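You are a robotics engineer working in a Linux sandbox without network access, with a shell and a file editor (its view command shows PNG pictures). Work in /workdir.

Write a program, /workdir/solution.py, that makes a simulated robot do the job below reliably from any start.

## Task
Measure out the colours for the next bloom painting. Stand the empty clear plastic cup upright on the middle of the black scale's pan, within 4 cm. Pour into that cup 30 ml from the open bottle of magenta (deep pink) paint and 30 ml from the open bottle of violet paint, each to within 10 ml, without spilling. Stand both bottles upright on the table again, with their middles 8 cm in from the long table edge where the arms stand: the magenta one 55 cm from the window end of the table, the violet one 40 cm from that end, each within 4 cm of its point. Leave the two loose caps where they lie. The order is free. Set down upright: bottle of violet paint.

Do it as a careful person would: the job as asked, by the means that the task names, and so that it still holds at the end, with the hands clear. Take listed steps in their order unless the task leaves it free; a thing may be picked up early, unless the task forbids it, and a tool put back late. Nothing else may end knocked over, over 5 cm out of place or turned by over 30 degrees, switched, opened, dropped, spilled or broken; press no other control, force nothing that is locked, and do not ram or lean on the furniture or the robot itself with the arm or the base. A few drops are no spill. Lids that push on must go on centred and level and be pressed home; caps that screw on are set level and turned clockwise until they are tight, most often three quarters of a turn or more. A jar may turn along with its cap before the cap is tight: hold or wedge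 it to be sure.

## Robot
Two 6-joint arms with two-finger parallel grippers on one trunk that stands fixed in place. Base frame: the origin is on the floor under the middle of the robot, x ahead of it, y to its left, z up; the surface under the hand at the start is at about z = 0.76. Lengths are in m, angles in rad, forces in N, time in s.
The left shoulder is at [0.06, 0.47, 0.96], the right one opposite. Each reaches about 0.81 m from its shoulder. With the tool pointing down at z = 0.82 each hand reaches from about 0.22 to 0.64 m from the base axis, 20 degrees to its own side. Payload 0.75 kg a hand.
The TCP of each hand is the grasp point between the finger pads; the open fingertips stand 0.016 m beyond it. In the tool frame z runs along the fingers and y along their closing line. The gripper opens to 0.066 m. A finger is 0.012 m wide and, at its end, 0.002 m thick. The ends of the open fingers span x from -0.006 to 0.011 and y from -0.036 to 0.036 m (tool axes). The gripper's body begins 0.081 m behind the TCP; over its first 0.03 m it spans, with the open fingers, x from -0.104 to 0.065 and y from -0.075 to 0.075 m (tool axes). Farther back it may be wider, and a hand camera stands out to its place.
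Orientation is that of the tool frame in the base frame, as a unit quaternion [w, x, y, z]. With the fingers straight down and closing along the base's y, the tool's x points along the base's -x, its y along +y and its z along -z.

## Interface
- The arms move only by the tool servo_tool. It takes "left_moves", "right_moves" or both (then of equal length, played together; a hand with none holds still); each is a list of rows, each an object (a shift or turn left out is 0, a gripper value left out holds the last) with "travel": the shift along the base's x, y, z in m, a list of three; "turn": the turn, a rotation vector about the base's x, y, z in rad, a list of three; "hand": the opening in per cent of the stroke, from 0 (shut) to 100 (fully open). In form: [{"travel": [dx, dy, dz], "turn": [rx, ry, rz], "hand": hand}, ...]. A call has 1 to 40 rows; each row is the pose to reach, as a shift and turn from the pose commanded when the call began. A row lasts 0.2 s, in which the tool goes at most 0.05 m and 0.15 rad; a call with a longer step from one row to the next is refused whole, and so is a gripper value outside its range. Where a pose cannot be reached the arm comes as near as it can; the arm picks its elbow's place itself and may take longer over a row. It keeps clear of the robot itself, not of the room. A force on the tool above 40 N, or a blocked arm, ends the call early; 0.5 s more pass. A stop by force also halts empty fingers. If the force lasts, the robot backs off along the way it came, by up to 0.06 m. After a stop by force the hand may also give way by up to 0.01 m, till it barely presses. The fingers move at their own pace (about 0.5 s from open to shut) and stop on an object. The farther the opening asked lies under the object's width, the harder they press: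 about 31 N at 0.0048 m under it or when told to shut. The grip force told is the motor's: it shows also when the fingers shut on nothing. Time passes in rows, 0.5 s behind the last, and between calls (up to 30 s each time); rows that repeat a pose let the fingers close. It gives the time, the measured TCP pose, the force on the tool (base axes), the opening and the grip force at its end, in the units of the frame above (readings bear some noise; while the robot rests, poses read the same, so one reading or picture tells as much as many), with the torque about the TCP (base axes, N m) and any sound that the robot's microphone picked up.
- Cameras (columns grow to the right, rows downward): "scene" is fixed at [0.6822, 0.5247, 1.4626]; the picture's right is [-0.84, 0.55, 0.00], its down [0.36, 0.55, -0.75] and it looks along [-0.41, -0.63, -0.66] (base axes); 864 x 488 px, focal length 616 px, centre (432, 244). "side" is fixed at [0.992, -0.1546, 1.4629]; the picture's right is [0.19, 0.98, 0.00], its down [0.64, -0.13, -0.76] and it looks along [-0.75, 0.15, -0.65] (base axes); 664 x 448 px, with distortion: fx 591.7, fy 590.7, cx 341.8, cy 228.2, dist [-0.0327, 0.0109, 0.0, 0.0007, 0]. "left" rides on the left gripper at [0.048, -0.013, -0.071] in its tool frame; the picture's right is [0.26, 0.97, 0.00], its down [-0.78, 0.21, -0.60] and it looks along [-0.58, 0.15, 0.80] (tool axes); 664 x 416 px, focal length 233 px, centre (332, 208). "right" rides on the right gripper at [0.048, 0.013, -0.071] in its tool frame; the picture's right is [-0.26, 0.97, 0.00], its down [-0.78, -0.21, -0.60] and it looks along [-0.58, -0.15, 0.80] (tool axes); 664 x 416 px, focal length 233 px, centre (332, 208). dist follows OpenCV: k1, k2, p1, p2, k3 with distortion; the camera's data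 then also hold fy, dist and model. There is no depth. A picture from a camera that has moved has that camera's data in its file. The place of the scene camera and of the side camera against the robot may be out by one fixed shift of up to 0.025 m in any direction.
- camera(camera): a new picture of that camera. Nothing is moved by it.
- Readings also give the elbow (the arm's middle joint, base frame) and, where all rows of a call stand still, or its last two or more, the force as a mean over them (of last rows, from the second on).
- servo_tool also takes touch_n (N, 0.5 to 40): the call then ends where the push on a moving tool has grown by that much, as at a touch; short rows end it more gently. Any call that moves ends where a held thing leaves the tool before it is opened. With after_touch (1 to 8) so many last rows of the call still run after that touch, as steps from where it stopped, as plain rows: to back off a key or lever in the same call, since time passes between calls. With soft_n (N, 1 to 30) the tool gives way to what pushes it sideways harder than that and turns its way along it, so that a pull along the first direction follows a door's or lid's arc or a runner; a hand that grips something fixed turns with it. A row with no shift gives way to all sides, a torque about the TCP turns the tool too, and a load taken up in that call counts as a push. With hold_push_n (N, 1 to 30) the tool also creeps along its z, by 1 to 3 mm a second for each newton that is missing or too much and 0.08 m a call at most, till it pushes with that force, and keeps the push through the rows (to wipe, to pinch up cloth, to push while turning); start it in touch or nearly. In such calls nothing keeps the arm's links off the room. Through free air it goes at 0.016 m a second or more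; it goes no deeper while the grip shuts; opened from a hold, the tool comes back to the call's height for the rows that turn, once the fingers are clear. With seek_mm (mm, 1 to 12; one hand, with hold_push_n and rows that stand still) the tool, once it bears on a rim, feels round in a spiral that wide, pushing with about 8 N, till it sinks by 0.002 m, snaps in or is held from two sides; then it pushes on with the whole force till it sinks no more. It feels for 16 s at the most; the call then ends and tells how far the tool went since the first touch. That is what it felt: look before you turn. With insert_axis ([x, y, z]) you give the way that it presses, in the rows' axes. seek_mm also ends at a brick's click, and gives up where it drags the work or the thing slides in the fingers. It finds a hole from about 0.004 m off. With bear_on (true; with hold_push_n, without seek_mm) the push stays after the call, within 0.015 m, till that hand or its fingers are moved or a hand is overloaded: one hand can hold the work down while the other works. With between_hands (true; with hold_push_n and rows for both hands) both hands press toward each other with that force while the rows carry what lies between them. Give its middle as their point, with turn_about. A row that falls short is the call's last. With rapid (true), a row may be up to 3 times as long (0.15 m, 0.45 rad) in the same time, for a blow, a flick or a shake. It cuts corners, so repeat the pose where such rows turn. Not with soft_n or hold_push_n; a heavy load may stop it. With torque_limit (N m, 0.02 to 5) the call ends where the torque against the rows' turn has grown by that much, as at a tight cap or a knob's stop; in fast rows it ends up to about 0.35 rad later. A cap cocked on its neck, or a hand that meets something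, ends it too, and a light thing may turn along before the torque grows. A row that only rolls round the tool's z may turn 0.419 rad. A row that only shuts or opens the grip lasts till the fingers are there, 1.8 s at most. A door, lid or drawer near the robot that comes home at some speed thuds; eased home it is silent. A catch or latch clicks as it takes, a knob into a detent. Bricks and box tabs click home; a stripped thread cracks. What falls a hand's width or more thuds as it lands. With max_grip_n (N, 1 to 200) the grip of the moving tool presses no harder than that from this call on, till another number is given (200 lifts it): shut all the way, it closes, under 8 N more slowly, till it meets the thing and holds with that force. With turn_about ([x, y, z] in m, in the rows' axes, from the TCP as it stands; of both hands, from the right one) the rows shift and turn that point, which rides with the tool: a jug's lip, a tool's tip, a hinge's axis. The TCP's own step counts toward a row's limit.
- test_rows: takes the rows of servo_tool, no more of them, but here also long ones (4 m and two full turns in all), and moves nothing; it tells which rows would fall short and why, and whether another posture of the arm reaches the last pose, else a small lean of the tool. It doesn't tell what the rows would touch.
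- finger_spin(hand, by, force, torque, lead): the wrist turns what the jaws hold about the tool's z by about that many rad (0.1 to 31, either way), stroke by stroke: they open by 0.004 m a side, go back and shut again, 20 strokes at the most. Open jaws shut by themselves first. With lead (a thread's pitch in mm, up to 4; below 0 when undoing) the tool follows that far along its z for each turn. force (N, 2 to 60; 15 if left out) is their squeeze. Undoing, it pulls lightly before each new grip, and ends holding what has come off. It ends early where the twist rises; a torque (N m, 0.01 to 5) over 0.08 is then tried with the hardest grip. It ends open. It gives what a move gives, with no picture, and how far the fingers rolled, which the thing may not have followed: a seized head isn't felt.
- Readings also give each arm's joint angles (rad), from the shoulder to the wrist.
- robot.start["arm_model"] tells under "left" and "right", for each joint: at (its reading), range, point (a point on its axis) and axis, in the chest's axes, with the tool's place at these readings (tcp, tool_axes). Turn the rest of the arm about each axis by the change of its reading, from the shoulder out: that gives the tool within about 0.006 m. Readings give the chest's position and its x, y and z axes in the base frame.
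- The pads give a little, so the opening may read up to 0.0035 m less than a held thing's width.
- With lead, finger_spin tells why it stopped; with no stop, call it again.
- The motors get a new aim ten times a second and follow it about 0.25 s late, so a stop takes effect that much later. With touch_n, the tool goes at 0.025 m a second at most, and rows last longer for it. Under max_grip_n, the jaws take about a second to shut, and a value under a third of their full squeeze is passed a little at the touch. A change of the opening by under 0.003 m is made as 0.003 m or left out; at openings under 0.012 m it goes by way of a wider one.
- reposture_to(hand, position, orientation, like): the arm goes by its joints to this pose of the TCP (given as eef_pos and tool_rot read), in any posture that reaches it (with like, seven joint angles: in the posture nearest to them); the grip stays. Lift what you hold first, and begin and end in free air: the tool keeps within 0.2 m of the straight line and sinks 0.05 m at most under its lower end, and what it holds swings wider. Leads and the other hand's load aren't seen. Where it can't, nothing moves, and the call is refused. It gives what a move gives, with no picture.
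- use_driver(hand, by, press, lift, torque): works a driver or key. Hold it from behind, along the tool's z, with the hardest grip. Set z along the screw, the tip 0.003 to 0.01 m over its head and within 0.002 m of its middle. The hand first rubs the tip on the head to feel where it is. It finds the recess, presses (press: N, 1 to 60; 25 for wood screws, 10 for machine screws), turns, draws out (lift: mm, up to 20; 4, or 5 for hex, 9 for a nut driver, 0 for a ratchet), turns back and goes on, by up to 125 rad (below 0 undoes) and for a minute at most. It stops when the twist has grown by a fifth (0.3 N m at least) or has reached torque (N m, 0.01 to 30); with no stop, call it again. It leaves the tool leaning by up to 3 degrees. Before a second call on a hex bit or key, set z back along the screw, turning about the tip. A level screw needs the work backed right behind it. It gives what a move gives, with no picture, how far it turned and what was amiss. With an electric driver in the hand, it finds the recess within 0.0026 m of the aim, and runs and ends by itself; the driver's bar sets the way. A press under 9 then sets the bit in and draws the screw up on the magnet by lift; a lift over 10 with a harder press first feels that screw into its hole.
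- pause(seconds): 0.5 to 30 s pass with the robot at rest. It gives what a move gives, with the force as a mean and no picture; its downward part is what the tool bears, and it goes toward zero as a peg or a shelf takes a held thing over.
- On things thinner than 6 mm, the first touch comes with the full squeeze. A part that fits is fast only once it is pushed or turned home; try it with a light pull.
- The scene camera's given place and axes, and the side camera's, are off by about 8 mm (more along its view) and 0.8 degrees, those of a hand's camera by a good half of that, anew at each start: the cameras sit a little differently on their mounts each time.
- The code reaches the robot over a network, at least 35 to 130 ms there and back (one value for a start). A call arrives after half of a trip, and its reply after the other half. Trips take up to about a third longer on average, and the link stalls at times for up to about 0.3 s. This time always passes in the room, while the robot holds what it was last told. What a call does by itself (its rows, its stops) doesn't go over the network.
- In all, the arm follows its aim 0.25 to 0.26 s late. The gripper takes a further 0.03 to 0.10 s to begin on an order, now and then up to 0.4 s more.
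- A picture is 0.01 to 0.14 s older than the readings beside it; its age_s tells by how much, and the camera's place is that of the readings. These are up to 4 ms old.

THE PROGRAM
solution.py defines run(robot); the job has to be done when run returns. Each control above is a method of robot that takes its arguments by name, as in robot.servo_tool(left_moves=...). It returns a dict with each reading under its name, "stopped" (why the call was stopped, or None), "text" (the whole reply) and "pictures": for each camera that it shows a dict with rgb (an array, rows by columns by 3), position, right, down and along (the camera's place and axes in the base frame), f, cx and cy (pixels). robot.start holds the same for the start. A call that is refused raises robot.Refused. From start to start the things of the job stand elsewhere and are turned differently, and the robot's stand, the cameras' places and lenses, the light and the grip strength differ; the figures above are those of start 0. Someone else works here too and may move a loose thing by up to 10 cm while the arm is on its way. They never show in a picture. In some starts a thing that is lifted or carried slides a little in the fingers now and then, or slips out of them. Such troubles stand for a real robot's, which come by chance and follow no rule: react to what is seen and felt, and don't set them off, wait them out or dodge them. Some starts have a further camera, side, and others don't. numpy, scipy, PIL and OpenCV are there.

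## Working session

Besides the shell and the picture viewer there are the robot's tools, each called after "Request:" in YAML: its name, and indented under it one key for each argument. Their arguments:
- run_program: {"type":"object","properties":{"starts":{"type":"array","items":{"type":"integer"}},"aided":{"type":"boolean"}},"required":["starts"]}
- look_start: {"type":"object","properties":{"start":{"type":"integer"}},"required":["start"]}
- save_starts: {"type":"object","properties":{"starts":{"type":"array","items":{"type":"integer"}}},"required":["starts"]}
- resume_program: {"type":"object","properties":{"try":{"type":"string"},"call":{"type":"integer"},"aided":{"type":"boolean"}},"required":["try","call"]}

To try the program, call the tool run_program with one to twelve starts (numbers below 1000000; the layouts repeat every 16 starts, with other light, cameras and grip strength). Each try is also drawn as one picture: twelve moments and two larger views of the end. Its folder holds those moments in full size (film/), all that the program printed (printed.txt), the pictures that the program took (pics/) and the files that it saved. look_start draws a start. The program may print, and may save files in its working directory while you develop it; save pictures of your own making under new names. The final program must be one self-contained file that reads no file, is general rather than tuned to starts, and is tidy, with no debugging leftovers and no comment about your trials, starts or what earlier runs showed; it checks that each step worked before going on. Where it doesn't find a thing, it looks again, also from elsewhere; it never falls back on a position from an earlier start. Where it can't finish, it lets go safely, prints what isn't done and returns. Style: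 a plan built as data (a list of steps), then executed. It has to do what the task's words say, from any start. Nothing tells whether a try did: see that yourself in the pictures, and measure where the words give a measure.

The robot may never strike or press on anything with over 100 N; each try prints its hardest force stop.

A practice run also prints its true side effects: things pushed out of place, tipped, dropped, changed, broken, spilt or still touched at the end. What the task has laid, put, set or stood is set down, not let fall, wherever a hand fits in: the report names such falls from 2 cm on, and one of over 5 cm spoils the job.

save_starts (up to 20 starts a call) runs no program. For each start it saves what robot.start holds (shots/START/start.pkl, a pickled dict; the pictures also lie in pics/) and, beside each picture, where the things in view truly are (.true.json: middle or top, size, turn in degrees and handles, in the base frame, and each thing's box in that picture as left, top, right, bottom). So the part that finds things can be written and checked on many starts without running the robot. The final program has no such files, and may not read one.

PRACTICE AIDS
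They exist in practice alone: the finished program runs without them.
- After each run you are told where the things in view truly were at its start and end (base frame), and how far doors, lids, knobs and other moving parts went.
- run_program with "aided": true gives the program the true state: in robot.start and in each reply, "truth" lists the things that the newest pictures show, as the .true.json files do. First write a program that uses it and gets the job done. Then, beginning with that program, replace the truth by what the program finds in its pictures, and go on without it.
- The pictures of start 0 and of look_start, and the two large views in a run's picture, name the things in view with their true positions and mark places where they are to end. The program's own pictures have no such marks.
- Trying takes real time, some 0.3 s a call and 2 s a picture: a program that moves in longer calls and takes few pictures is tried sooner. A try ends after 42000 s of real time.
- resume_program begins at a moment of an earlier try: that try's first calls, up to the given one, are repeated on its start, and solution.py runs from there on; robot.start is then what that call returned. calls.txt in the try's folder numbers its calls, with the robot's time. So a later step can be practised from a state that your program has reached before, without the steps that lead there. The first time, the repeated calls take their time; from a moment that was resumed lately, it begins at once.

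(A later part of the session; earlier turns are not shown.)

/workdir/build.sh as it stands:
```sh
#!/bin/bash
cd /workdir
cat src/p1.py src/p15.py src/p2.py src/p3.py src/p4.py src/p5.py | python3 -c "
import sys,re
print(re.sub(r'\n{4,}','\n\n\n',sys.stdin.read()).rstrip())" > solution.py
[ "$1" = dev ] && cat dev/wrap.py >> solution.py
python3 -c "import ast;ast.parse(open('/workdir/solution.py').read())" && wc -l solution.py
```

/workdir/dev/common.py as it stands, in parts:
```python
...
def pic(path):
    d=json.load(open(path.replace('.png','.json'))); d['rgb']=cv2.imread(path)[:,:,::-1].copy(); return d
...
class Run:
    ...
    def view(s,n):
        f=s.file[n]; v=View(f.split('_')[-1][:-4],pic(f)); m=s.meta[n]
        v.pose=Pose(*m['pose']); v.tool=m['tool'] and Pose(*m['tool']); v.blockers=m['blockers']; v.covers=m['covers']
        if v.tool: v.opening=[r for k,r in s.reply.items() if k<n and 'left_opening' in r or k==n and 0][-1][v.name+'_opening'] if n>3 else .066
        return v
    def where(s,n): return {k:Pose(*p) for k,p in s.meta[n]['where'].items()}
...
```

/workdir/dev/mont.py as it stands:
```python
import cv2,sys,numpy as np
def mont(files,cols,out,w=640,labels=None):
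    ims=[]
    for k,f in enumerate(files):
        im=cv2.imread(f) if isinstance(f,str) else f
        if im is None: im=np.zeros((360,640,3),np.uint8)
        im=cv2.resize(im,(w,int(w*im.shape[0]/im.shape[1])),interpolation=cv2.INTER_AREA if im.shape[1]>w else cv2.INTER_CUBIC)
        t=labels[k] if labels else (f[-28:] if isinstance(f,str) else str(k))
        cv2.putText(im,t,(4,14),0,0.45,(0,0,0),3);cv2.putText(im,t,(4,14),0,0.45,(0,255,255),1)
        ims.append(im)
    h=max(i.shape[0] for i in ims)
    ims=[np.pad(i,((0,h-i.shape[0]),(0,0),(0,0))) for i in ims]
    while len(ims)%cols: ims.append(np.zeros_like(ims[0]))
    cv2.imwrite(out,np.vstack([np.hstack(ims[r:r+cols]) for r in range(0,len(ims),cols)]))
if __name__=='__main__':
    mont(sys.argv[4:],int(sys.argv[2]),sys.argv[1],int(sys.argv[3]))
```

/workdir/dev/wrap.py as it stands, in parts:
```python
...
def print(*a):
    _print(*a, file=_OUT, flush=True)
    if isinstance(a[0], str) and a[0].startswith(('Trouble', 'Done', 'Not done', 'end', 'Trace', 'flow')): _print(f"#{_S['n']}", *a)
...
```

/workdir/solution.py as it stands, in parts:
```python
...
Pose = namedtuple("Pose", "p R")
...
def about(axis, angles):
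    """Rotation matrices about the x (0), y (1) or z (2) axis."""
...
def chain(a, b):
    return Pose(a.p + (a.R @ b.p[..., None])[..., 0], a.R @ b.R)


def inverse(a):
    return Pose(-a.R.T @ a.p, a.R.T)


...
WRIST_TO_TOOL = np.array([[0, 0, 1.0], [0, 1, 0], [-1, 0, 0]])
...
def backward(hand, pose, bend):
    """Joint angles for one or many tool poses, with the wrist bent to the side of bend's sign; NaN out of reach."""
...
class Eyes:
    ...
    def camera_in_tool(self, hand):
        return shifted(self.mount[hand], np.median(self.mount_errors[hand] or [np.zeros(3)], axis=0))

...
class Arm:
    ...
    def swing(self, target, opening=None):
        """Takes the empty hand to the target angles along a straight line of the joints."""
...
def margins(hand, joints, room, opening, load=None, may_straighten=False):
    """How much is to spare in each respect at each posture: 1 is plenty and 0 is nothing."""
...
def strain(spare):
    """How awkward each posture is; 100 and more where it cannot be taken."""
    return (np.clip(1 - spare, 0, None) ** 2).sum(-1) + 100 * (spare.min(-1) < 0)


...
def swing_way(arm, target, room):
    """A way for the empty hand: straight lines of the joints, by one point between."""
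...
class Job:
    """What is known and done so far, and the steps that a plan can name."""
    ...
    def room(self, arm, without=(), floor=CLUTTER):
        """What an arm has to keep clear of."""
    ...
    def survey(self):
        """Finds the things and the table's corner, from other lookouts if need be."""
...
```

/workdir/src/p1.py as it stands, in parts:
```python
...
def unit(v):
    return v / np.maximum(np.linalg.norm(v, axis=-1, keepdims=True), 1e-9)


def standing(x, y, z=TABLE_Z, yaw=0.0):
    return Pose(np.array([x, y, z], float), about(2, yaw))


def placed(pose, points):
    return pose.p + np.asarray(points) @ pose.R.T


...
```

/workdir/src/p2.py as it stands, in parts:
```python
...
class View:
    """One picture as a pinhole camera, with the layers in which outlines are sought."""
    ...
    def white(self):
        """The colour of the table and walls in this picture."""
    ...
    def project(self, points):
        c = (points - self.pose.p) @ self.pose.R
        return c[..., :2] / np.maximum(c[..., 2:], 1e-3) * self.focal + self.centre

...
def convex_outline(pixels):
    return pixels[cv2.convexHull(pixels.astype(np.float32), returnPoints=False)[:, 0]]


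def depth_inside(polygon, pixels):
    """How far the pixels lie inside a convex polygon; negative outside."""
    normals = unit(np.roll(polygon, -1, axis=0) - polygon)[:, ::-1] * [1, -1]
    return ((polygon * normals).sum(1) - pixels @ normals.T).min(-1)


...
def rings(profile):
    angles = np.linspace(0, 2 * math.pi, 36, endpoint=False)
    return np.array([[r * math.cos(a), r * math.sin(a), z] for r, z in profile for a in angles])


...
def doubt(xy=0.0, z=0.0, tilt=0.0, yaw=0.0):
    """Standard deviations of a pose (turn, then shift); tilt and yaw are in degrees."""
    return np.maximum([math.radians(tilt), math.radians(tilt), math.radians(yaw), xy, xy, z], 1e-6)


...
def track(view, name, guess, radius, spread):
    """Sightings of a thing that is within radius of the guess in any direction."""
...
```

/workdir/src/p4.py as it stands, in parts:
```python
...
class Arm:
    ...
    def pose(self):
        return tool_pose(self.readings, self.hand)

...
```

```bash
cd /workdir; cat runs/012_start8/dev.txt | cut -c1-200
```

```text
#0 t=0 survey None
  #10 loc scale err[4 0 0] t0/0; magenta err[5 1 0] t0/0; violet err[ 4 -2  0] t0/0; cup err[6 0 0] t0/0 
  corner (array([ 0.255, -0.642,  0.76 ]), -0.3)
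#10 t=5 pick cup
  #12 ahead left cup (array([ 10, -24, 170]), 'cup err[ -4   1 -12] t2/0')
  #13 reach miss [-2  0 -1] 0.1
  #14 ahead left cup (array([  1, -29, 121]), 'cup err[-6 -1 -4] t5/0')
  #15 reach miss [-1  0 -1] 0.1
  #16 ahead left cup (array([ -2, -24, 103]), 'cup err[-5 -1 -4] t5/0')
  #17 reach miss [-2  0  0] 0.2
  #18 fingers cup 0.59 [-4  0  0] -4 open 0.04 [0.76, 0.831] 0
  #20 fingers cup 0.66 [ 6  0 -6] -4 open 0.0039 [0.758, 0.837] 5
  #22 fingers cup 0.67 [0 0 0] 8 open 0.0039 [0.843, 0.921] 5
#22 t=27 place cup
  #24 fingers cup 0.60 [0 0 0] 0 open 0.0039 [0.865, 0.941] 3
  #27 loc scale err[ 6 -1  0] t0/0 
  #28 reach miss [0 2 1] 0.2
  #29 fingers cup 0.58 [0 0 0] 0 open 0.0039 [0.806, 0.881] 3
  #32 loc scale err[ 6 -1  0] t0/0 
  #38 touched 0.029 ([0.778, 0.851], 1)
#40 t=42 pick violet
  #46 ahead right violet (array([ 76, -25, 124]), 'violet err[ 24 -18 -12] t4/0')
  #47 reach miss [1 0 0] 0.7
  #48 ahead right violet (array([ 61,  -2, 127]), 'violet err[ 28 -16 -10] t4/0')
  #49 reach miss [0 0 2] 0.4
  #50 ahead right violet (array([ 64,   1, 101]), 'violet err[ 26 -15  -8] t4/0')
  #51 reach miss [0 0 2] 0.4
  #52 ahead right violet (array([66,  1, 75]), 'violet err[ 24 -15  -9] t4/0')
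  #53 reach miss [0 0 2] 0.3
  #54 fingers violet 0.60 [-2  2  0] 0 open 0.066 [0.76, 0.908] 0
  #56 fingers violet 0.59 [0 0 0] 0 open 0.0497 [0.76, 0.908] 0
  #58 fingers violet 0.56 [0 0 0] 0 open 0.0497 [0.844, 0.994] 2
#58 t=63 pour violet
  #61 loc scale err[ 5 -1  0] t0/0; cup err[ 6 -1  0] t0/0 
  #65 loc scale err[ 5 -1  0] t0/0; cup err[ 6 -1  0] t0/0 
  #66 fingers violet 0.55 [0 0 0] 0 open 0.0497 [0.846, 0.996] 1
  #68 fingers violet 0.39 [ 1  0 -1] 0 open 0.0497 [0.885, 1.021] 50
  #71 loc scale err[5 3 0] t0/0; cup err[5 1 0] t0/0; violet err[5 0 0] t49/50 
  #72 reach miss [ 0 -1  4] 0.6
  #73 fingers violet 0.36 [1 0 0] 0 open 0.0497 [0.853, 0.972] 66
  #76 loc scale err[6 0 0] t0/0; cup err[7 0 0] t0/0; violet err[7 0 2] t66/66 
  #77 reach miss [-1  0  3] 0.3
  #78 fingers violet 0.38 [2 0 0] 0 open 0.0497 [0.849, 0.966] 66
  #81 loc scale err[6 0 0] t0/0; cup err[ 6 -1  0] t0/0; violet err[7 0 2] t66/66 
  #87 steady 7 (0.9559396505355835, 0.8504429459571838)
  weights left [90]7 [92]16 17 18 19 19 20 21 21 22 22 23 24 24 25 25 26 26 26 27 27 28 28 29 29 29 30 30 30 31 31 32 32 32 32 33 33 34 34 34 34 35 35 35 36 36 36 37 37 37 37 37 [93]40
  #175 steady 44 (0.9286049604415894, 0.8140166401863098)
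#176 t=103 place violet
  #179 fingers violet 0.33 [-3  0  0] -1 open 0.0497 [0.862, 1.017] 6
  #182 loc scale err[5 0 0] t0/0; violet err[5 0 4] t6/6 
  #183 reach miss [ 0 -2 -2] 0.4
  #184 fingers violet 0.45 [0 0 0] 0 open 0.0497 [0.779, 0.928] 1
  #187 loc scale err[ 6 -1  0] t0/0; violet err[5 0 4] t0/1 
  #192 touched 0.024 ([0.76, 0.908], 0)
#194 t=124 pick magenta
  #203 ahead left magenta (array([ 67,   5, 126]), 'magenta err[ 6  1 -5] t2/0')
  #204 reach miss [-1 -1 -1] 0.8
  #205 ahead left magenta (array([63,  3, 99]), 'magenta err[ 6  1 -5] t2/0')
  #206 reach miss [-1  0  0] 0.4
  #207 ahead left magenta (array([57,  1, 75]), 'magenta err[ 7 -4  0] t4/0')
  #208 reach miss [1 1 2] 0.5
  #209 ahead left magenta (array([71, -3, 71]), 'magenta err[ 5  3 -3] t6/0')
  #210 reach miss [ 0  0 -1] 0.2
  #211 fingers magenta 0.30 [-4  0 -2] 0 open 0.066 [0.76, 0.908] 0
  #213 fingers magenta 0.24 [-1  0  0] 0 open 0.0499 [0.76, 0.908] 0
  #215 fingers magenta 0.29 [-1  0  0] 0 open 0.0499 [0.851, 0.999] 0
#215 t=154 pour magenta
  #218 loc scale err[6 0 0] t0/0; cup err[ 6 -1  0] t0/0 
  #222 loc scale err[6 0 0] t0/0; cup err[ 6 -1  0] t0/0 
  #223 fingers magenta 0.37 [0 0 0] 0 open 0.0499 [0.852, 1.0] 0
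  #225 fingers magenta 0.23 [2 0 0] 0 open 0.0499 [0.864, 1.02] 44
  #228 loc scale err[6 1 0] t0/0; cup err[7 1 0] t0/0; magenta err[ 7 -2  1] t44/44 
  #230 reach miss [-1  1 -3] 0.3
  #231 fingers magenta 0.22 [0 0 0] 0 open 0.0499 [0.844, 0.97] 67
  #234 loc scale err[ 5 -1  0] t0/0; cup err[ 6 -4 -1] t0/0; magenta err[ 7 -2  3] t67/67 
  #240 steady 44 (0.949546217918396, 0.8283443450927734)
  weights right [92]44 [94]51 51 52 53 53 54 54 55 56 56 57 57 58 58 59 59 60 60 61 61 62 62 63 63 63 64 64 64 65 65 65 66 66 67 67 67 68 68 68 69 69 69 70 70 70 70 71 71 71 71 [96]75
  #329 steady 79 (0.9669708013534546, 0.9176523089408875)
#330 t=193 place magenta
  #333 fingers magenta 0.33 [-1  0  0] 0 open 0.0497 [0.846, 0.999] 5
  #336 loc scale err[ 7 -2  0] t0/0; magenta err[4 1 1] t5/5 
  #338 reach miss [0 0 3] 0.1
  #339 fingers magenta 0.24 [0 0 0] 0 open 0.0497 [0.79, 0.938] 0
  #342 loc scale err[ 6 -1  0] t0/0; magenta err[ 6 -1  4] t1/0 
  #348 touched 0.034 ([0.76, 0.908], 0)
#350 t=214 survey None
  #357 loc scale err[4 2 0] t0/0; magenta err[ 2 -1  0] t0/0; violet err[ 1 -1  0] t0/0; cup err[4 1 0] t0/0 
Done: 37 g of violet, 35 g of magenta in the cup.
end #357 t=220 cpu=20
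```

```bash
cd /workdir; cat dev/common.py dev/t7.py dev/show.py; du -sh runs; df -h . | tail -1
```

```text
import pickle,json,glob,sys,time,os
sys.path.insert(0,'/workdir/dev')
for f in sorted(glob.glob('/workdir/src/p*.py')): exec(compile(open(f).read(),f,'exec'))
from mont import mont
np.set_printoptions(suppress=True,linewidth=200,precision=3)
def start(i): return pickle.load(open(f'/workdir/shots/{i}/start.pkl','rb'))
def truth(i):
    i%=16; th={}
    for k in range(i,40,16):
      for f in glob.glob(f'/workdir/shots/{k}/pics/*.true.json'):
        for t in json.load(open(f))['things']: th[t['name']]=t
    o={n:standing(*th[m]['centre'][:2]) for n,m in [('cup','mixing cup'),('scale','paint scale'),('violet','bottle of violet paint'),('magenta','bottle of magenta paint')]}
    o['table']=standing(th['front of the table']['top'][0]-0.13,-0.64); return o
def pic(path):
    d=json.load(open(path.replace('.png','.json'))); d['rgb']=cv2.imread(path)[:,:,::-1].copy(); return d
def draw(view,sightings,k=3,crop=True,pad=15,shapes={}):
    im=cv2.resize(view.rgb[:,:,::-1],None,fx=k,fy=k,interpolation=cv2.INTER_CUBIC); allp=[]
    for s in sightings:
        for o in outlines(view,shapes.get(s.name) or SHAPES[s.name],s.pose):
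            for u in view.project(placed(s.pose,o.points)):
                if abs(u).max()<3000: cv2.circle(im,tuple(((u+.5)*k).astype(int)),1,(0,255,0),-1); allp.append(u)
        for u in s.pixels: cv2.circle(im,tuple(((u+.5)*k).astype(int)),1,(0,0,255),-1)
    if crop and allp:
        a=np.clip(np.min(allp,0)-pad,0,view.size-20);b=np.clip(np.max(allp,0)+pad,20,view.size); c=(a+b)/2; h=(b-a).max()/2
        im=cv2.getRectSubPix(im,(int(2*h*k),int(2*h*k)),tuple(c*k))
    return im
class Run:
    def __init__(s,k):
        s.dir=glob.glob('/workdir/runs/%03d_start%s'%(int(k.split(':')[0]),k.split(':')[1]))[0]; s.log=pickle.load(open(s.dir+'/log.pkl','rb'))
        cams=[l[0] for l in s.log if l[1]=='camera']; fs=sorted(glob.glob(s.dir+'/pics/*.png'),key=lambda f:int(os.path.basename(f).split('_')[0]))
        s.file=dict(zip(cams,fs[len(fs)-len(cams):])); s.meta={l[0]:l[3] for l in s.log if l[1]=='view'}
        s.reply={l[0]:l[4] for l in s.log if l[1] not in('view','follow','ocr')}
    def view(s,n):
        f=s.file[n]; v=View(f.split('_')[-1][:-4],pic(f)); m=s.meta[n]
        v.pose=Pose(*m['pose']); v.tool=m['tool'] and Pose(*m['tool']); v.blockers=m['blockers']; v.covers=m['covers']
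        if v.tool: v.opening=[r for k,r in s.reply.items() if k<n and 'left_opening' in r or k==n and 0][-1][v.name+'_opening'] if n>3 else .066
        return v
    def where(s,n): return {k:Pose(*p) for k,p in s.meta[n]['where'].items()}
    def held(s,n,h): a,b=s.meta[n]['held'][h]; return a,b and Pose(*b)
exec(open('/workdir/dev/common.py').read())
class FA:
    def __init__(s,h,r): s.hand=h; s.r=r; s.pose=tool_pose(r,h); s.opening=r[h+'_opening']; s.load=None
    def spheres(s): return whole_arm_spheres(s.hand,joints_of(s.r,s.hand),s.opening)
class FR:
    def __init__(s,i): s.start=start(i)
    def camera(s,camera): return s.start
side=int(sys.argv[1])
for i in range(int(sys.argv[2]),int(sys.argv[3])):
    r=FR(i)
    if not side: del r.start['pictures']['side']
    e=Eyes(r,{h:FA(h,r.start) for h in SIDE}); t0=time.time()
    views=[e.view(c) for c in r.start['pictures']]
    miss=e.locate(['scale','magenta','violet','cup','edge'],views)
    e.measure_table(views); T=truth(i)
    g=placed(e.corner,[.08,.55,0])[:2]-T['table'].p[:2]-[.08,.55] if e.corner else np.nan
    if miss or not e.corner or abs(g).max()>.015 or any(abs(e.where[n].p-T[n].p).max()>.013 for n in T if n in e.where): print(i,miss,{n[:3]:((e.where[n].p-T[n].p)[:2]*1e3).round().astype(int).tolist() for n in T if n in e.where},'goal',np.round(g*1e3),'yaw',np.degrees([turn_vector(e.where[n].R)[2] for n in('scale','edge')]).round(1),round(time.time()-t0,1),flush=True)
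# python3 dev/show.py run n n n ...  -> dev/m1.png
exec(open('/workdir/dev/common.py').read())
r=Run(sys.argv[1]); ns=[min(r.file,key=lambda k:abs(k-int(n)+.1)) for n in sys.argv[2:]]
mont([r.file[n] for n in ns],3 if len(ns)>4 else 2,'/workdir/dev/m1.png',560 if len(ns)>4 else 700,[f'{n}' for n in ns])
1.3G	runs
/dev/vda        252G  3.0G   79G   4% /
```

View /workdir/runs/012_start8/film.png

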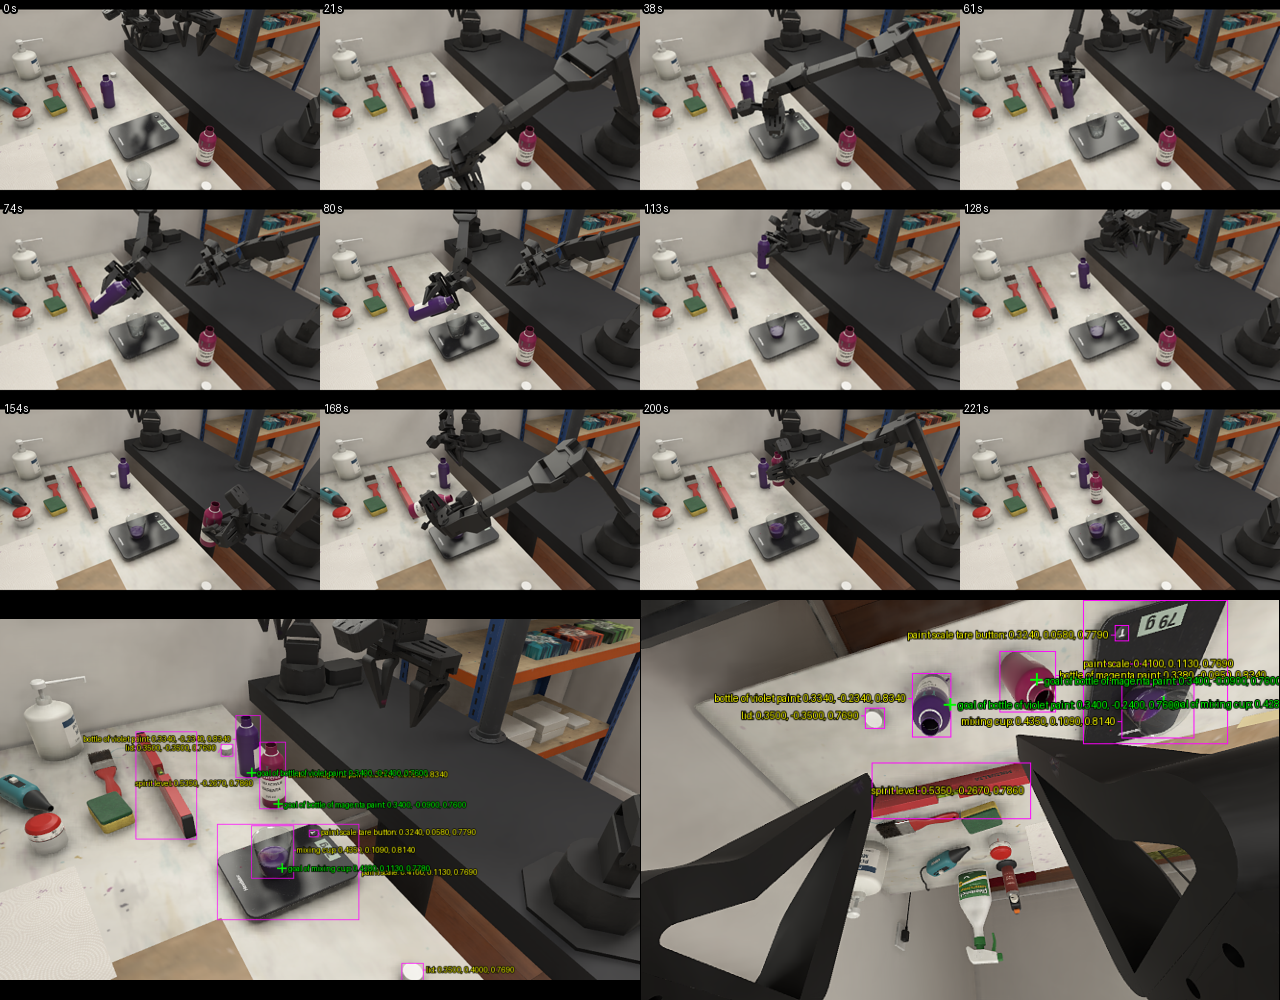

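```bash
cd /workdir; cat > dev/an5.py <<'E'
exec(open('/workdir/dev/common.py').read())
ims=[]
for k,n in [('12:8',329),('12:7',352),('12:1',366),('12:9',330),('12:4',278),('12:2',320)]:
    r=Run(k); v=r.view(n); w=r.where(n)
    s=track(v,'cup',w['cup'],0.03,doubt(0.02,0.015,3))[0]
    print(k,v.name,s.score,np.linalg.norm(s.pose.p-v.pose.p), np.degrees(np.arcsin(unit(v.pose.p-s.pose.p)[2])))
    c=v.project(placed(s.pose,[0,0,0.035])); K=7
    im=cv2.resize(v.rgb[:,:,::-1],None,fx=K,fy=K,interpolation=cv2.INTER_CUBIC)
    ims.append(cv2.getRectSubPix(im,(560,560),tuple((c+.5)*K)))
cv2.imwrite('dev/m1.png',np.vstack([np.hstack(ims[:3]),np.hstack(ims[3:])]))
E
OMP_NUM_THREADS=1 python3 dev/an5.py
```

```text
12:8 right 0.9508994817733765 0.34514023773693464 53.25190758796445
12:7 right 0.953125 0.34766029048001545 50.67292440282681
12:1 right 0.9563493132591248 0.34159672258644624 51.55193268602988
12:9 right 0.9317140579223633 0.34385279811076985 51.98494571367935
12:4 right 0.9771049174856632 0.4057681033656563 63.531615730133545
12:2 right 0.9555490016937256 0.34094937343062354 51.709921807974155
```

View /workdir/dev/m1.png

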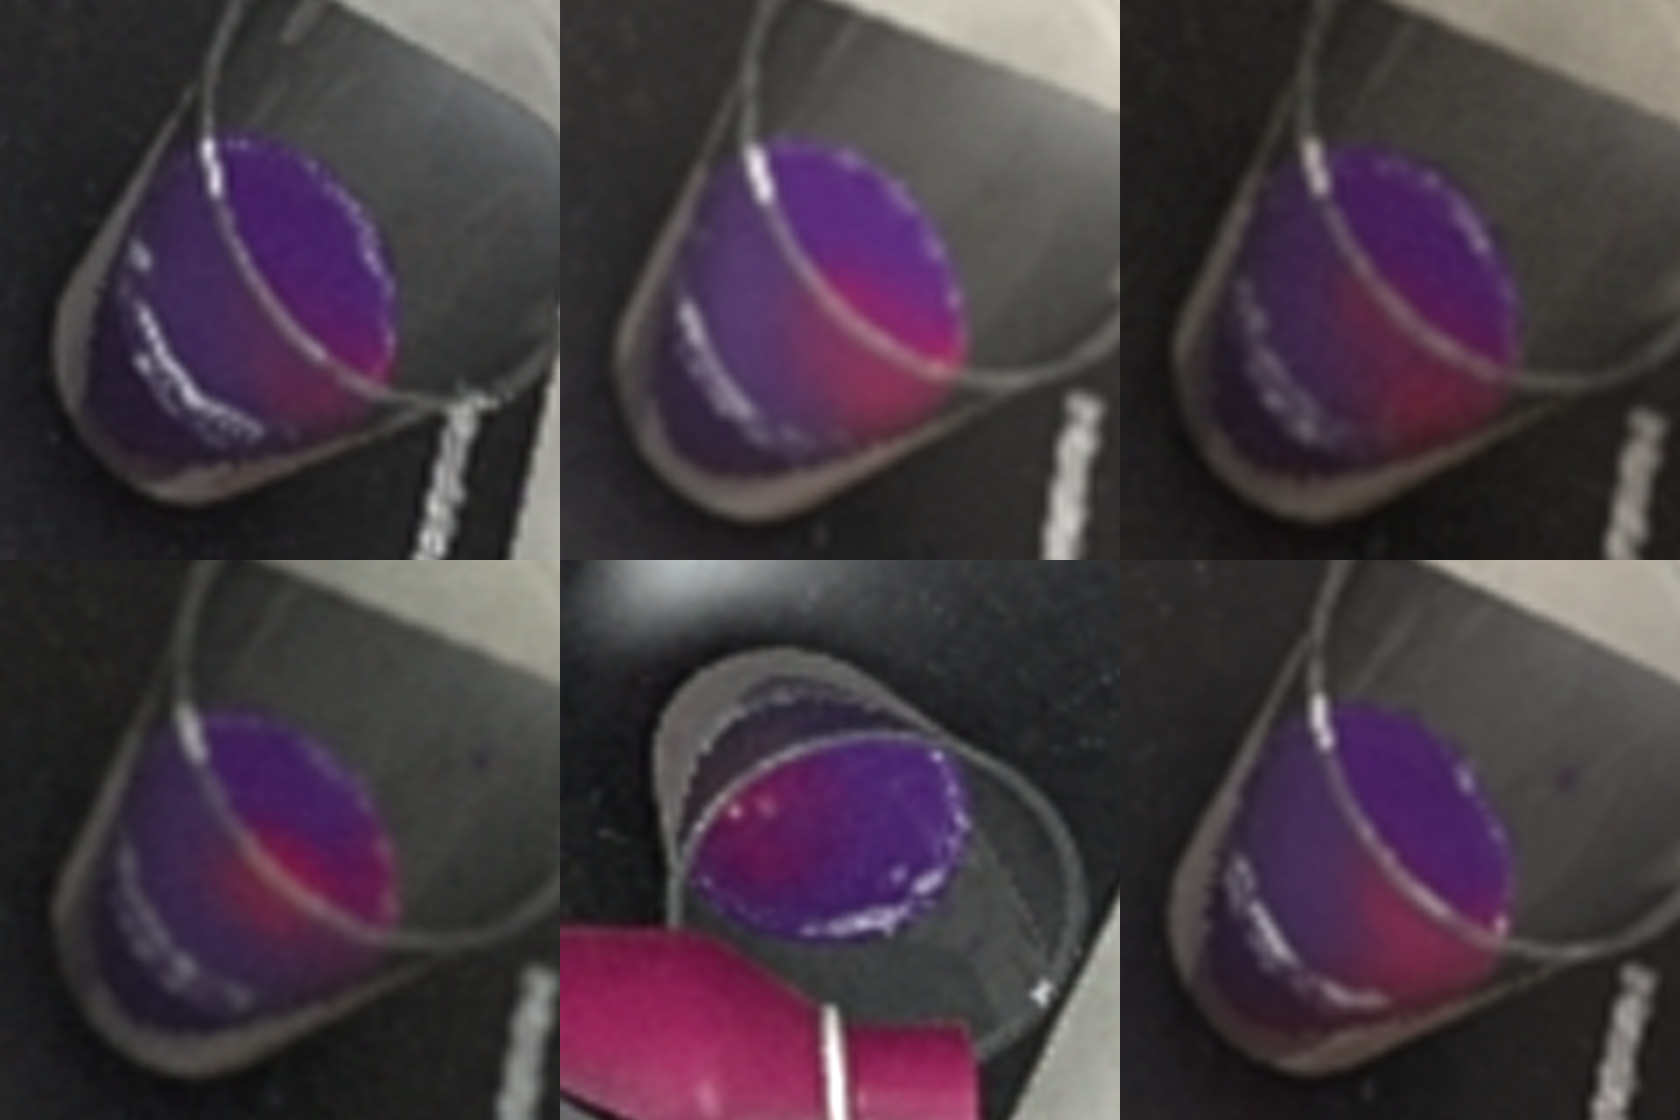

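```bash
cd /workdir; cat > dev/an5.py <<'E'
exec(open('/workdir/dev/common.py').read())
from scipy.optimize import least_squares
for k,n,g in [('12:8',329,72),('12:7',352,68),('12:1',366,65),('12:9',330,64),('12:2',320,64),('12:8',240,37),('12:7',248,33),('12:1',252,33),('12:9',218,32),('12:2',218,32)]:
    r=Run(k); v=r.view(n); w=r.where(n)
    s=track(v,'cup',w['cup'],0.03,doubt(0.02,0.015,3))[0]
    R,G,B=cv2.split(v.rgb.astype(np.float32)/v.white()); v._layers['violet']=np.maximum(B-G,0)
    c=v.project(placed(s.pose,[0,0,0.02])); K=6
    L=cv2.resize(np.maximum(B-G,0),None,fx=K,fy=K,interpolation=cv2.INTER_CUBIC)
    Lm=cv2.dilate(L,np.ones((5*K,5*K)))
    m=((L>0.5*Lm)&(L>0.03)).astype(np.uint8); nl,lab=cv2.connectedComponents(m); i=lab[int((c[1]+.5)*K),int((c[0]+.5)*K)]
    pts=np.argwhere(lab==i)[:,::-1]; hull=cv2.convexHull(pts)[:,0]; 
    mk=np.zeros_like(m); cv2.fillConvexPoly(mk,hull,1); cont=cv2.findContours(mk,0,1)[0][0][::6,0]; px=(cont+.5)/K-.5
    def res(p):
        poly=convex_outline(v.project(placed(s.pose,rings([(p[0],p[1]),(p[2],p[3])])+[p[4],p[5],0])))
        return np.r_[depth_inside(poly,px),p[4:]/0.0002]
    o=least_squares(res,[.022,.003,.028,.03 if g>50 else .018,0,0],loss='soft_l1',f_scale=.3,x_scale=.001,diff_step=None).x
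    V=math.pi*(o[3]-o[1])*(o[0]**2+o[0]*o[2]+o[2]**2)/3*1e6
    print(k,g,(o*1e3).round(1),'V',round(V,1),'rho',round(g/V,2),np.std(res(o)).round(2))
E
OMP_NUM_THREADS=1 python3 dev/an5.py; python3 - <<'E'
import json,glob
for f in glob.glob('/workdir/shots/0/pics/*scene*.true.json'):
    for t in json.load(open(f))['things']:
        if 'cup' in t['name'] or 'violet' in t['name']: print(t)
E
```

```text
12:8 72 [15.  -8.9 25.1 18.6 -0.1  0. ] V 35.4 rho 2.03 2.57
12:7 68 [21.6  1.3 26.4 30.  -0.7  0. ] V 52.0 rho 1.31 0.73
12:1 65 [19.4  0.3 26.  28.9 -0.1  0. ] V 46.7 rho 1.39 0.65
12:9 64 [17.8 -4.2 26.2 28.8 -0.2  0. ] V 50.8 rho 1.26 0.45
12:2 64 [16.5 -7.4 26.4 28.  -0.2  0. ] V 52.0 rho 1.23 0.34
12:8 37 [17.5 -8.4 24.6 17.9  0.  -0. ] V 36.9 rho 1.0 0.3
12:7 33 [ 14.  -10.5  24.2  16.4  -0.1   0. ] V 31.6 rho 1.04 0.42
12:1 33 [20.6  2.8 23.9 17.5 -0.4  0. ] V 22.9 rho 1.44 0.56
12:9 32 [19.2 -2.5 23.8 17.6 -0.   0. ] V 29.4 rho 1.09 0.5
12:2 32 [ 15.6 -10.5  24.3  16.2  -0.    0. ] V 33.9 rho 0.94 0.33
{'name': 'mixing cup', 'centre': [0.525, 0.169, 0.796], 'size': [0.073, 0.071, 0.071], 'yaw': 78.0, 'tilt': 0, 'foot_top_z': [0.76, 0.831], 'box': [334, 404, 396, 481]}
{'name': 'bottle of violet paint', 'centre': [0.381, -0.213, 0.834], 'size': [0.052, 0.052, 0.148], 'yaw': -14.0, 'tilt': 0, 'foot_top_z': [0.76, 0.908], 'box': [313, 174, 351, 258]}
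```

```bash
cd /workdir; cat > dev/an6.py <<'E'
exec(open('/workdir/dev/common.py').read())
r=Run('12:8')
keys={}
for n,rep in r.reply.items():
    for t in rep.get('truth') or []:
        keys.setdefault(t['name'],set()).update(t.keys())
for k,v in keys.items(): print(k,sorted(v))
print([t for t in r.reply[357]['truth'] if 'cup' in t['name'] or 'scale' in t['name']])
print(r.reply[350].keys())
E
OMP_NUM_THREADS=1 python3 dev/an6.py; ls runs/012_start8; tail -3 runs/012_start8/printed.txt; sed -n '345,357p' runs/012_start8/calls.txt | cut -c1-150
```

```text
mixing cup ['centre', 'foot_top_z', 'name', 'size', 'tilt', 'yaw']
paint scale pan ['name', 'size', 'top', 'yaw']
bottle of magenta paint ['centre', 'foot_top_z', 'name', 'size', 'tilt', 'yaw']
front of the table ['name', 'size', 'top', 'yaw']
bottle of violet paint ['centre', 'foot_top_z', 'name', 'size', 'tilt', 'yaw']
paint scale tare button ['axis', 'centre', 'handles', 'moves', 'name', 'now', 'shut_open']
paint scale ['centre', 'foot_top_z', 'name', 'size', 'tilt', 'yaw']
spirit level ['centre', 'foot_top_z', 'name', 'size', 'tilt', 'yaw']
lid ['centre', 'foot_top_z', 'name', 'size', 'tilt', 'yaw']
sponge ['centre', 'corners', 'name', 'top_z']
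paint tray ['axis', 'centre', 'handles', 'moves', 'name', 'now', 'pivot', 'shut_open']
wet bloom painting ['centre', 'foot_top_z', 'name', 'size', 'tilt', 'yaw']
cream grip mat ['centre', 'foot_top_z', 'name', 'size', 'tilt', 'yaw']
turntable ['centre', 'foot_top_z', 'name', 'size', 'tilt', 'yaw']
paper towel ['centre', 'corners', 'lies_open', 'name', 'own_corners', 'top_z']
flat brush ['centre', 'foot_top_z', 'handles', 'name', 'size', 'tilt', 'yaw']
dial ['axis', 'centre', 'moves', 'name', 'now', 'pivot', 'shut_open']
timer ['centre', 'foot_top_z', 'name', 'size', 'tilt', 'yaw']
blower switch ['axis', 'centre', 'handles', 'moves', 'name', 'now', 'shut_open']
medium pump ['axis', 'centre', 'handles', 'moves', 'name', 'now', 'shut_open']
paint blower ['centre', 'foot_top_z', 'name', 'size', 'tilt', 'yaw']
[{'name': 'mixing cup', 'centre': [0.435, 0.109, 0.814], 'size': [0.073, 0.071, 0.071], 'yaw': -43.0, 'tilt': 0, 'foot_top_z': [0.778, 0.849]}, {'name': 'paint scale pan', 'top': [0.428, 0.113, 0.778], 'size': [0.146, 0.14], 'yaw': -90.0}, {'name': 'paint scale tare button', 'centre': [0.324, 0.058, 0.779], 'handles': [[0.324, 0.058, 0.781]], 'moves': 'slides', 'axis': [0.0, 0.0, -1.0], 'now': -0.0, 'shut_open': [0.0, 0.002]}, {'name': 'paint scale', 'centre': [0.41, 0.113, 0.769], 'size': [0.17, 0.22, 0.018], 'yaw': -90.0, 'tilt': 0, 'foot_top_z': [0.76, 0.778]}]
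dict_keys(['stopped', 'time_s', 'left_eef_pos', 'left_tool_rot', 'left_force', 'left_moment', 'left_opening', 'left_grip_force', 'left_joint angles', 'left_elbow', 'right_eef_pos', 'right_tool_rot', 'right_force', 'right_moment', 'right_opening', 'right_grip_force', 'right_joint angles', 'right_elbow', "left joints allow a turn about the tool's z of", 'chest position', 'chest axes', 'truth'])
calls.txt
dev.txt
film
film.png
log.pkl
pics
printed.txt
solution.py
#357 Done: 37 g of violet, 35 g of magenta in the cup.
#357 end #357 t=220 cpu=20
345 207.7 s servo_tool
346 208.7 s servo_tool
347 209.4 s servo_tool
348 210.1 s servo_tool
349 211.5 s servo_tool
350 213.8 s servo_tool
351 215.7 s servo_tool
352 217.2 s reposture_to
353 220.3 s servo_tool
354 220.4 s camera
355 220.4 s camera
356 220.5 s camera
357 220.5 s camera
```

```bash
cd /workdir; ./build.sh >/dev/null; cat >> solution.py <<'E'


def run(robot):
    start = dict(robot.pause(seconds=0.5)); start["pictures"] = {}
    for c in ("scene", "side", "left", "right"):
        try: start["pictures"].update(robot.camera(camera=c)["pictures"])
        except robot.Refused: pass
    class R:
        Refused = robot.Refused
        def __getattr__(s, k): return getattr(robot, k)
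    r = R(); r.start = start
    job = Job(r); job.survey()
    arm = job.arms["left"]; cup = job.where["cup"]; focus = cup.p + [0, 0, 0.025]
    random = np.random.default_rng(0); count = 40000
    for lo, hi in ((0.1, 0.3), (0.3, 0.5)):
        bearing, rise, reach, twist = random.uniform([0, lo, 0.13, 0], [2 * math.pi, hi, 0.2, 2 * math.pi], (count, 4)).T
        toward = about(2, bearing) @ about(1, rise) @ WRIST_TO_TOOL @ about(2, twist)
        axes = toward @ about(0, random.uniform(-0.45, -0.2, count)) @ about(1, random.uniform(-0.2, 0.2, count))
        camera = Pose(focus - reach[:, None] * toward[..., 2], axes)
        joints = backward("left", chain(camera, inverse(job.eyes.camera_in_tool("left"))), 1)
        cost = strain(margins("left", joints, job.room(arm, floor=0.02), 0.066)) + 10 * reach + 5 * rise
        print(cost.min(), rise[cost.argmin()], reach[cost.argmin()])
        if cost.min() < 50:
            for q in swing_way(arm, joints[cost.argmin()], job.room(arm, floor=0.02)): arm.swing(q, 100)
            robot.pause(seconds=1); robot.camera(camera="left")
    print(cup)
E
```

```text
(no output)
```

Request:
resume_program:
  try: "012_start8"
  call: 353

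```text
start 8: the program ran to its end; ended at 250 s after 20 calls; force stops 0; side effects: none; picture: runs/013_start8/film.png
truly, at the start (base frame, m): mixing cup middle [0.515, 0.292, 0.796], turned -6.0 degrees; paint scale pan top [0.428, 0.113, 0.778], turned -90.0 degrees; bottle of magenta paint middle [0.289, 0.314, 0.834], turned 158.0 degrees; front of the table top [0.39, -0.17, 0.76], turned -90.0 degrees; bottle of violet paint middle [0.455, -0.126, 0.834], turned -8.0 degrees; paint scale tare button middle [0.324, 0.058, 0.779], slid to -0.0 (shut 0.0, open 0.002); paint scale middle [0.41, 0.113, 0.769], turned -90.0 degrees; spirit level middle [0.535, -0.267, 0.786], turned -90.0 degrees; lid middle [0.35, -0.35, 0.769], turned -90.0 degrees; lid middle [0.35, 0.4, 0.769], turned -90.0 degrees; sponge middle [0.66, -0.21, 0.776]
truly, at the end (base frame, m): mixing cup middle [0.435, 0.109, 0.814], turned -43.0 degrees; paint scale pan top [0.428, 0.113, 0.778], turned -90.0 degrees; bottle of magenta paint middle [0.338, -0.095, 0.834], turned 142.0 degrees; front of the table top [0.39, -0.17, 0.76], turned -90.0 degrees; bottle of violet paint middle [0.334, -0.234, 0.834], turned -55.0 degrees; paint scale middle [0.41, 0.113, 0.769], turned -90.0 degrees; paint scale tare button middle [0.324, 0.058, 0.779], slid to -0.0 (shut 0.0, open 0.002); lid middle [0.35, 0.4, 0.769], turned -90.0 degrees; lid middle [0.35, -0.35, 0.769], turned -90.0 degrees; spirit level middle [0.535, -0.267, 0.786], turned -90.0 degrees
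truly, parts that move: paint scale tare button slides from 0 (shut) to 2 (open) mm: -0 at the start, -0 to -0 on the way, -0 at the end; paint tray turns from 0 (shut) to 360 (open) degrees: 0 at the start, 0 to 0 on the way, 0 at the end; dial turns from 0 (shut) to 355 (open) degrees: 0 at the start, 0 to 0 on the way, 0 at the end; blower switch slides from 0 (shut) to 14 (open) mm: 0 at the start, 0 to 0 on the way, 0 at the end; medium pump slides from 0 (shut) to 13 (open) mm: -0 at the start, -0 to -0 on the way, -0 at the end
2.2878027887725687 0.10496311228588309 0.14861926176066198
3.169437587898911 0.30361761107726704 0.16095217293600703
Pose(p=array([0.4407885 , 0.10992957, 0.778     ]), R=array([[ 9.99999999e-01,  3.73194196e-05, -3.78697074e-11],
       [-3.73194196e-05,  9.99999999e-01,  6.36575872e-11],
       [ 3.78720831e-11, -6.36561739e-11,  1.00000000e+00]]))
```

```bash
cd /workdir; ./build.sh dev; ls runs/013_start8/pics | tail -4; python3 - <<'E'
import cv2,glob,numpy as np
fs=sorted(glob.glob('/workdir/runs/013_start8/pics/*left.png'),key=lambda f:int(f.split('/')[-1].split('_')[0]))[-2:]
cv2.imwrite('/workdir/dev/m1.png',np.hstack([cv2.resize(cv2.imread(f)[60:356,130:430],None,fx=2.5,fy=2.5,interpolation=cv2.INTER_CUBIC) for f in fs]))
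E
```

```text
1476 solution.py
400_left.json
400_left.png
405_left.json
405_left.png
```

View /workdir/dev/m1.png

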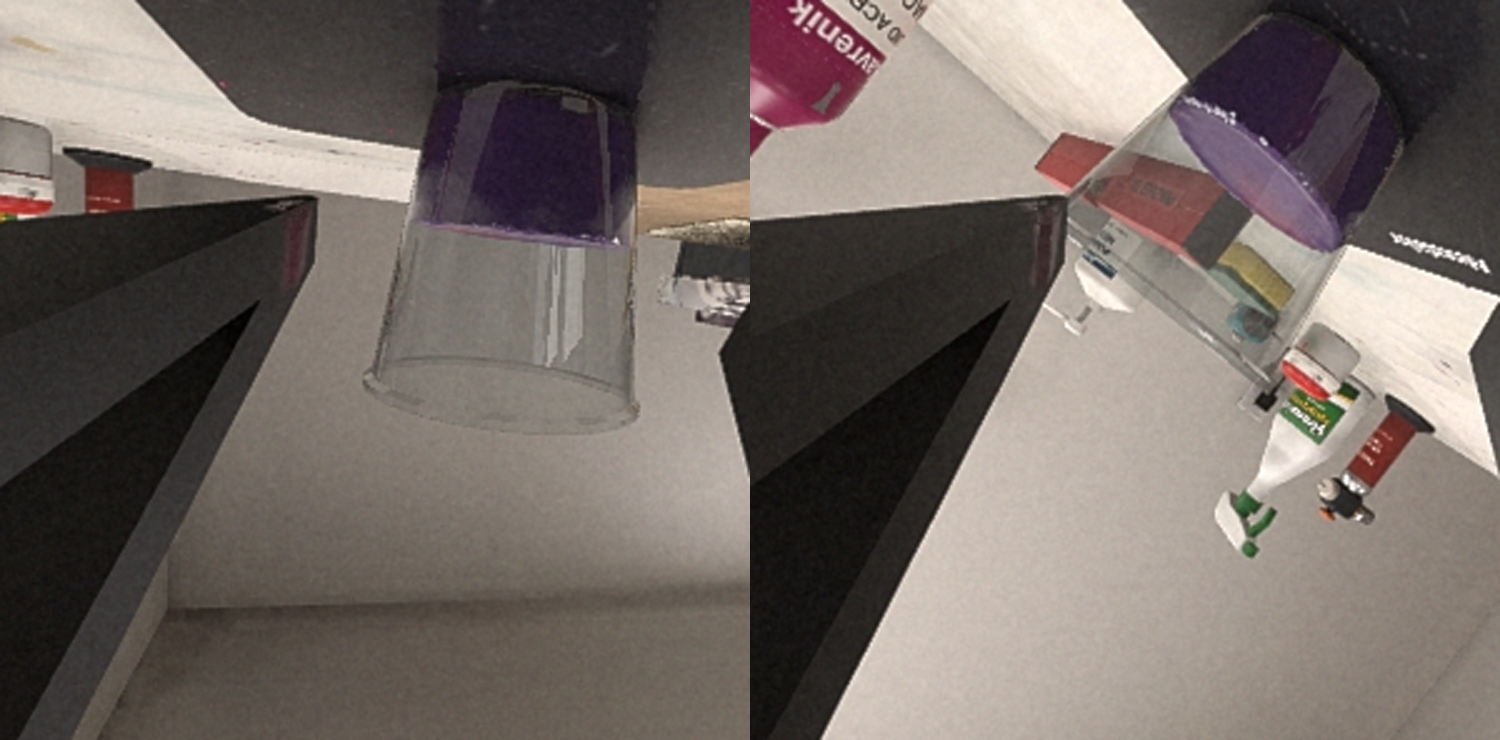

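```bash
cd /workdir; cat > dev/an5.py <<'E'
exec(open('/workdir/dev/common.py').read())
from scipy.optimize import least_squares
ims=[]
for f in ('400','405'):
    v=View('left',pic(f'/workdir/runs/013_start8/pics/{f}_left.png'))
    s=track(v,'cup',standing(.435,.109,.778),0.04,doubt(0.02,0.02,5))[0]
    R,G,B=cv2.split(v.rgb.astype(np.float32)/v.white())
    c=v.project(placed(s.pose,[0,0,0.02])); K=4
    L=cv2.resize(cv2.blur(np.maximum(B-G,0),(2,2)),None,fx=K,fy=K,interpolation=cv2.INTER_CUBIC)
    im=cv2.resize(v.rgb[:,:,::-1],None,fx=K,fy=K,interpolation=cv2.INTER_CUBIC); im=cv2.convertScaleAbs(im,alpha=1.5)
    for (r,z),col in [((.025,0),(0,255,0)),((.036,.071),(0,255,0)),((.0235,.002),(0,255,255)),((.028,.032),(0,255,255))]:
        for u in v.project(placed(s.pose,rings([(r,z)]))): cv2.circle(im,tuple(((u+.5)*K).astype(int)),2,col,-1)
    c=v.project(placed(s.pose,[0,0,0.035]));ims.append(cv2.getRectSubPix(im,(700,700),tuple((c+.5)*K))); print(s.score)
cv2.imwrite('dev/m1.png',np.hstack(ims))
E
OMP_NUM_THREADS=1 python3 dev/an5.py
```

```text
0.7120940685272217
0.8004339933395386
```

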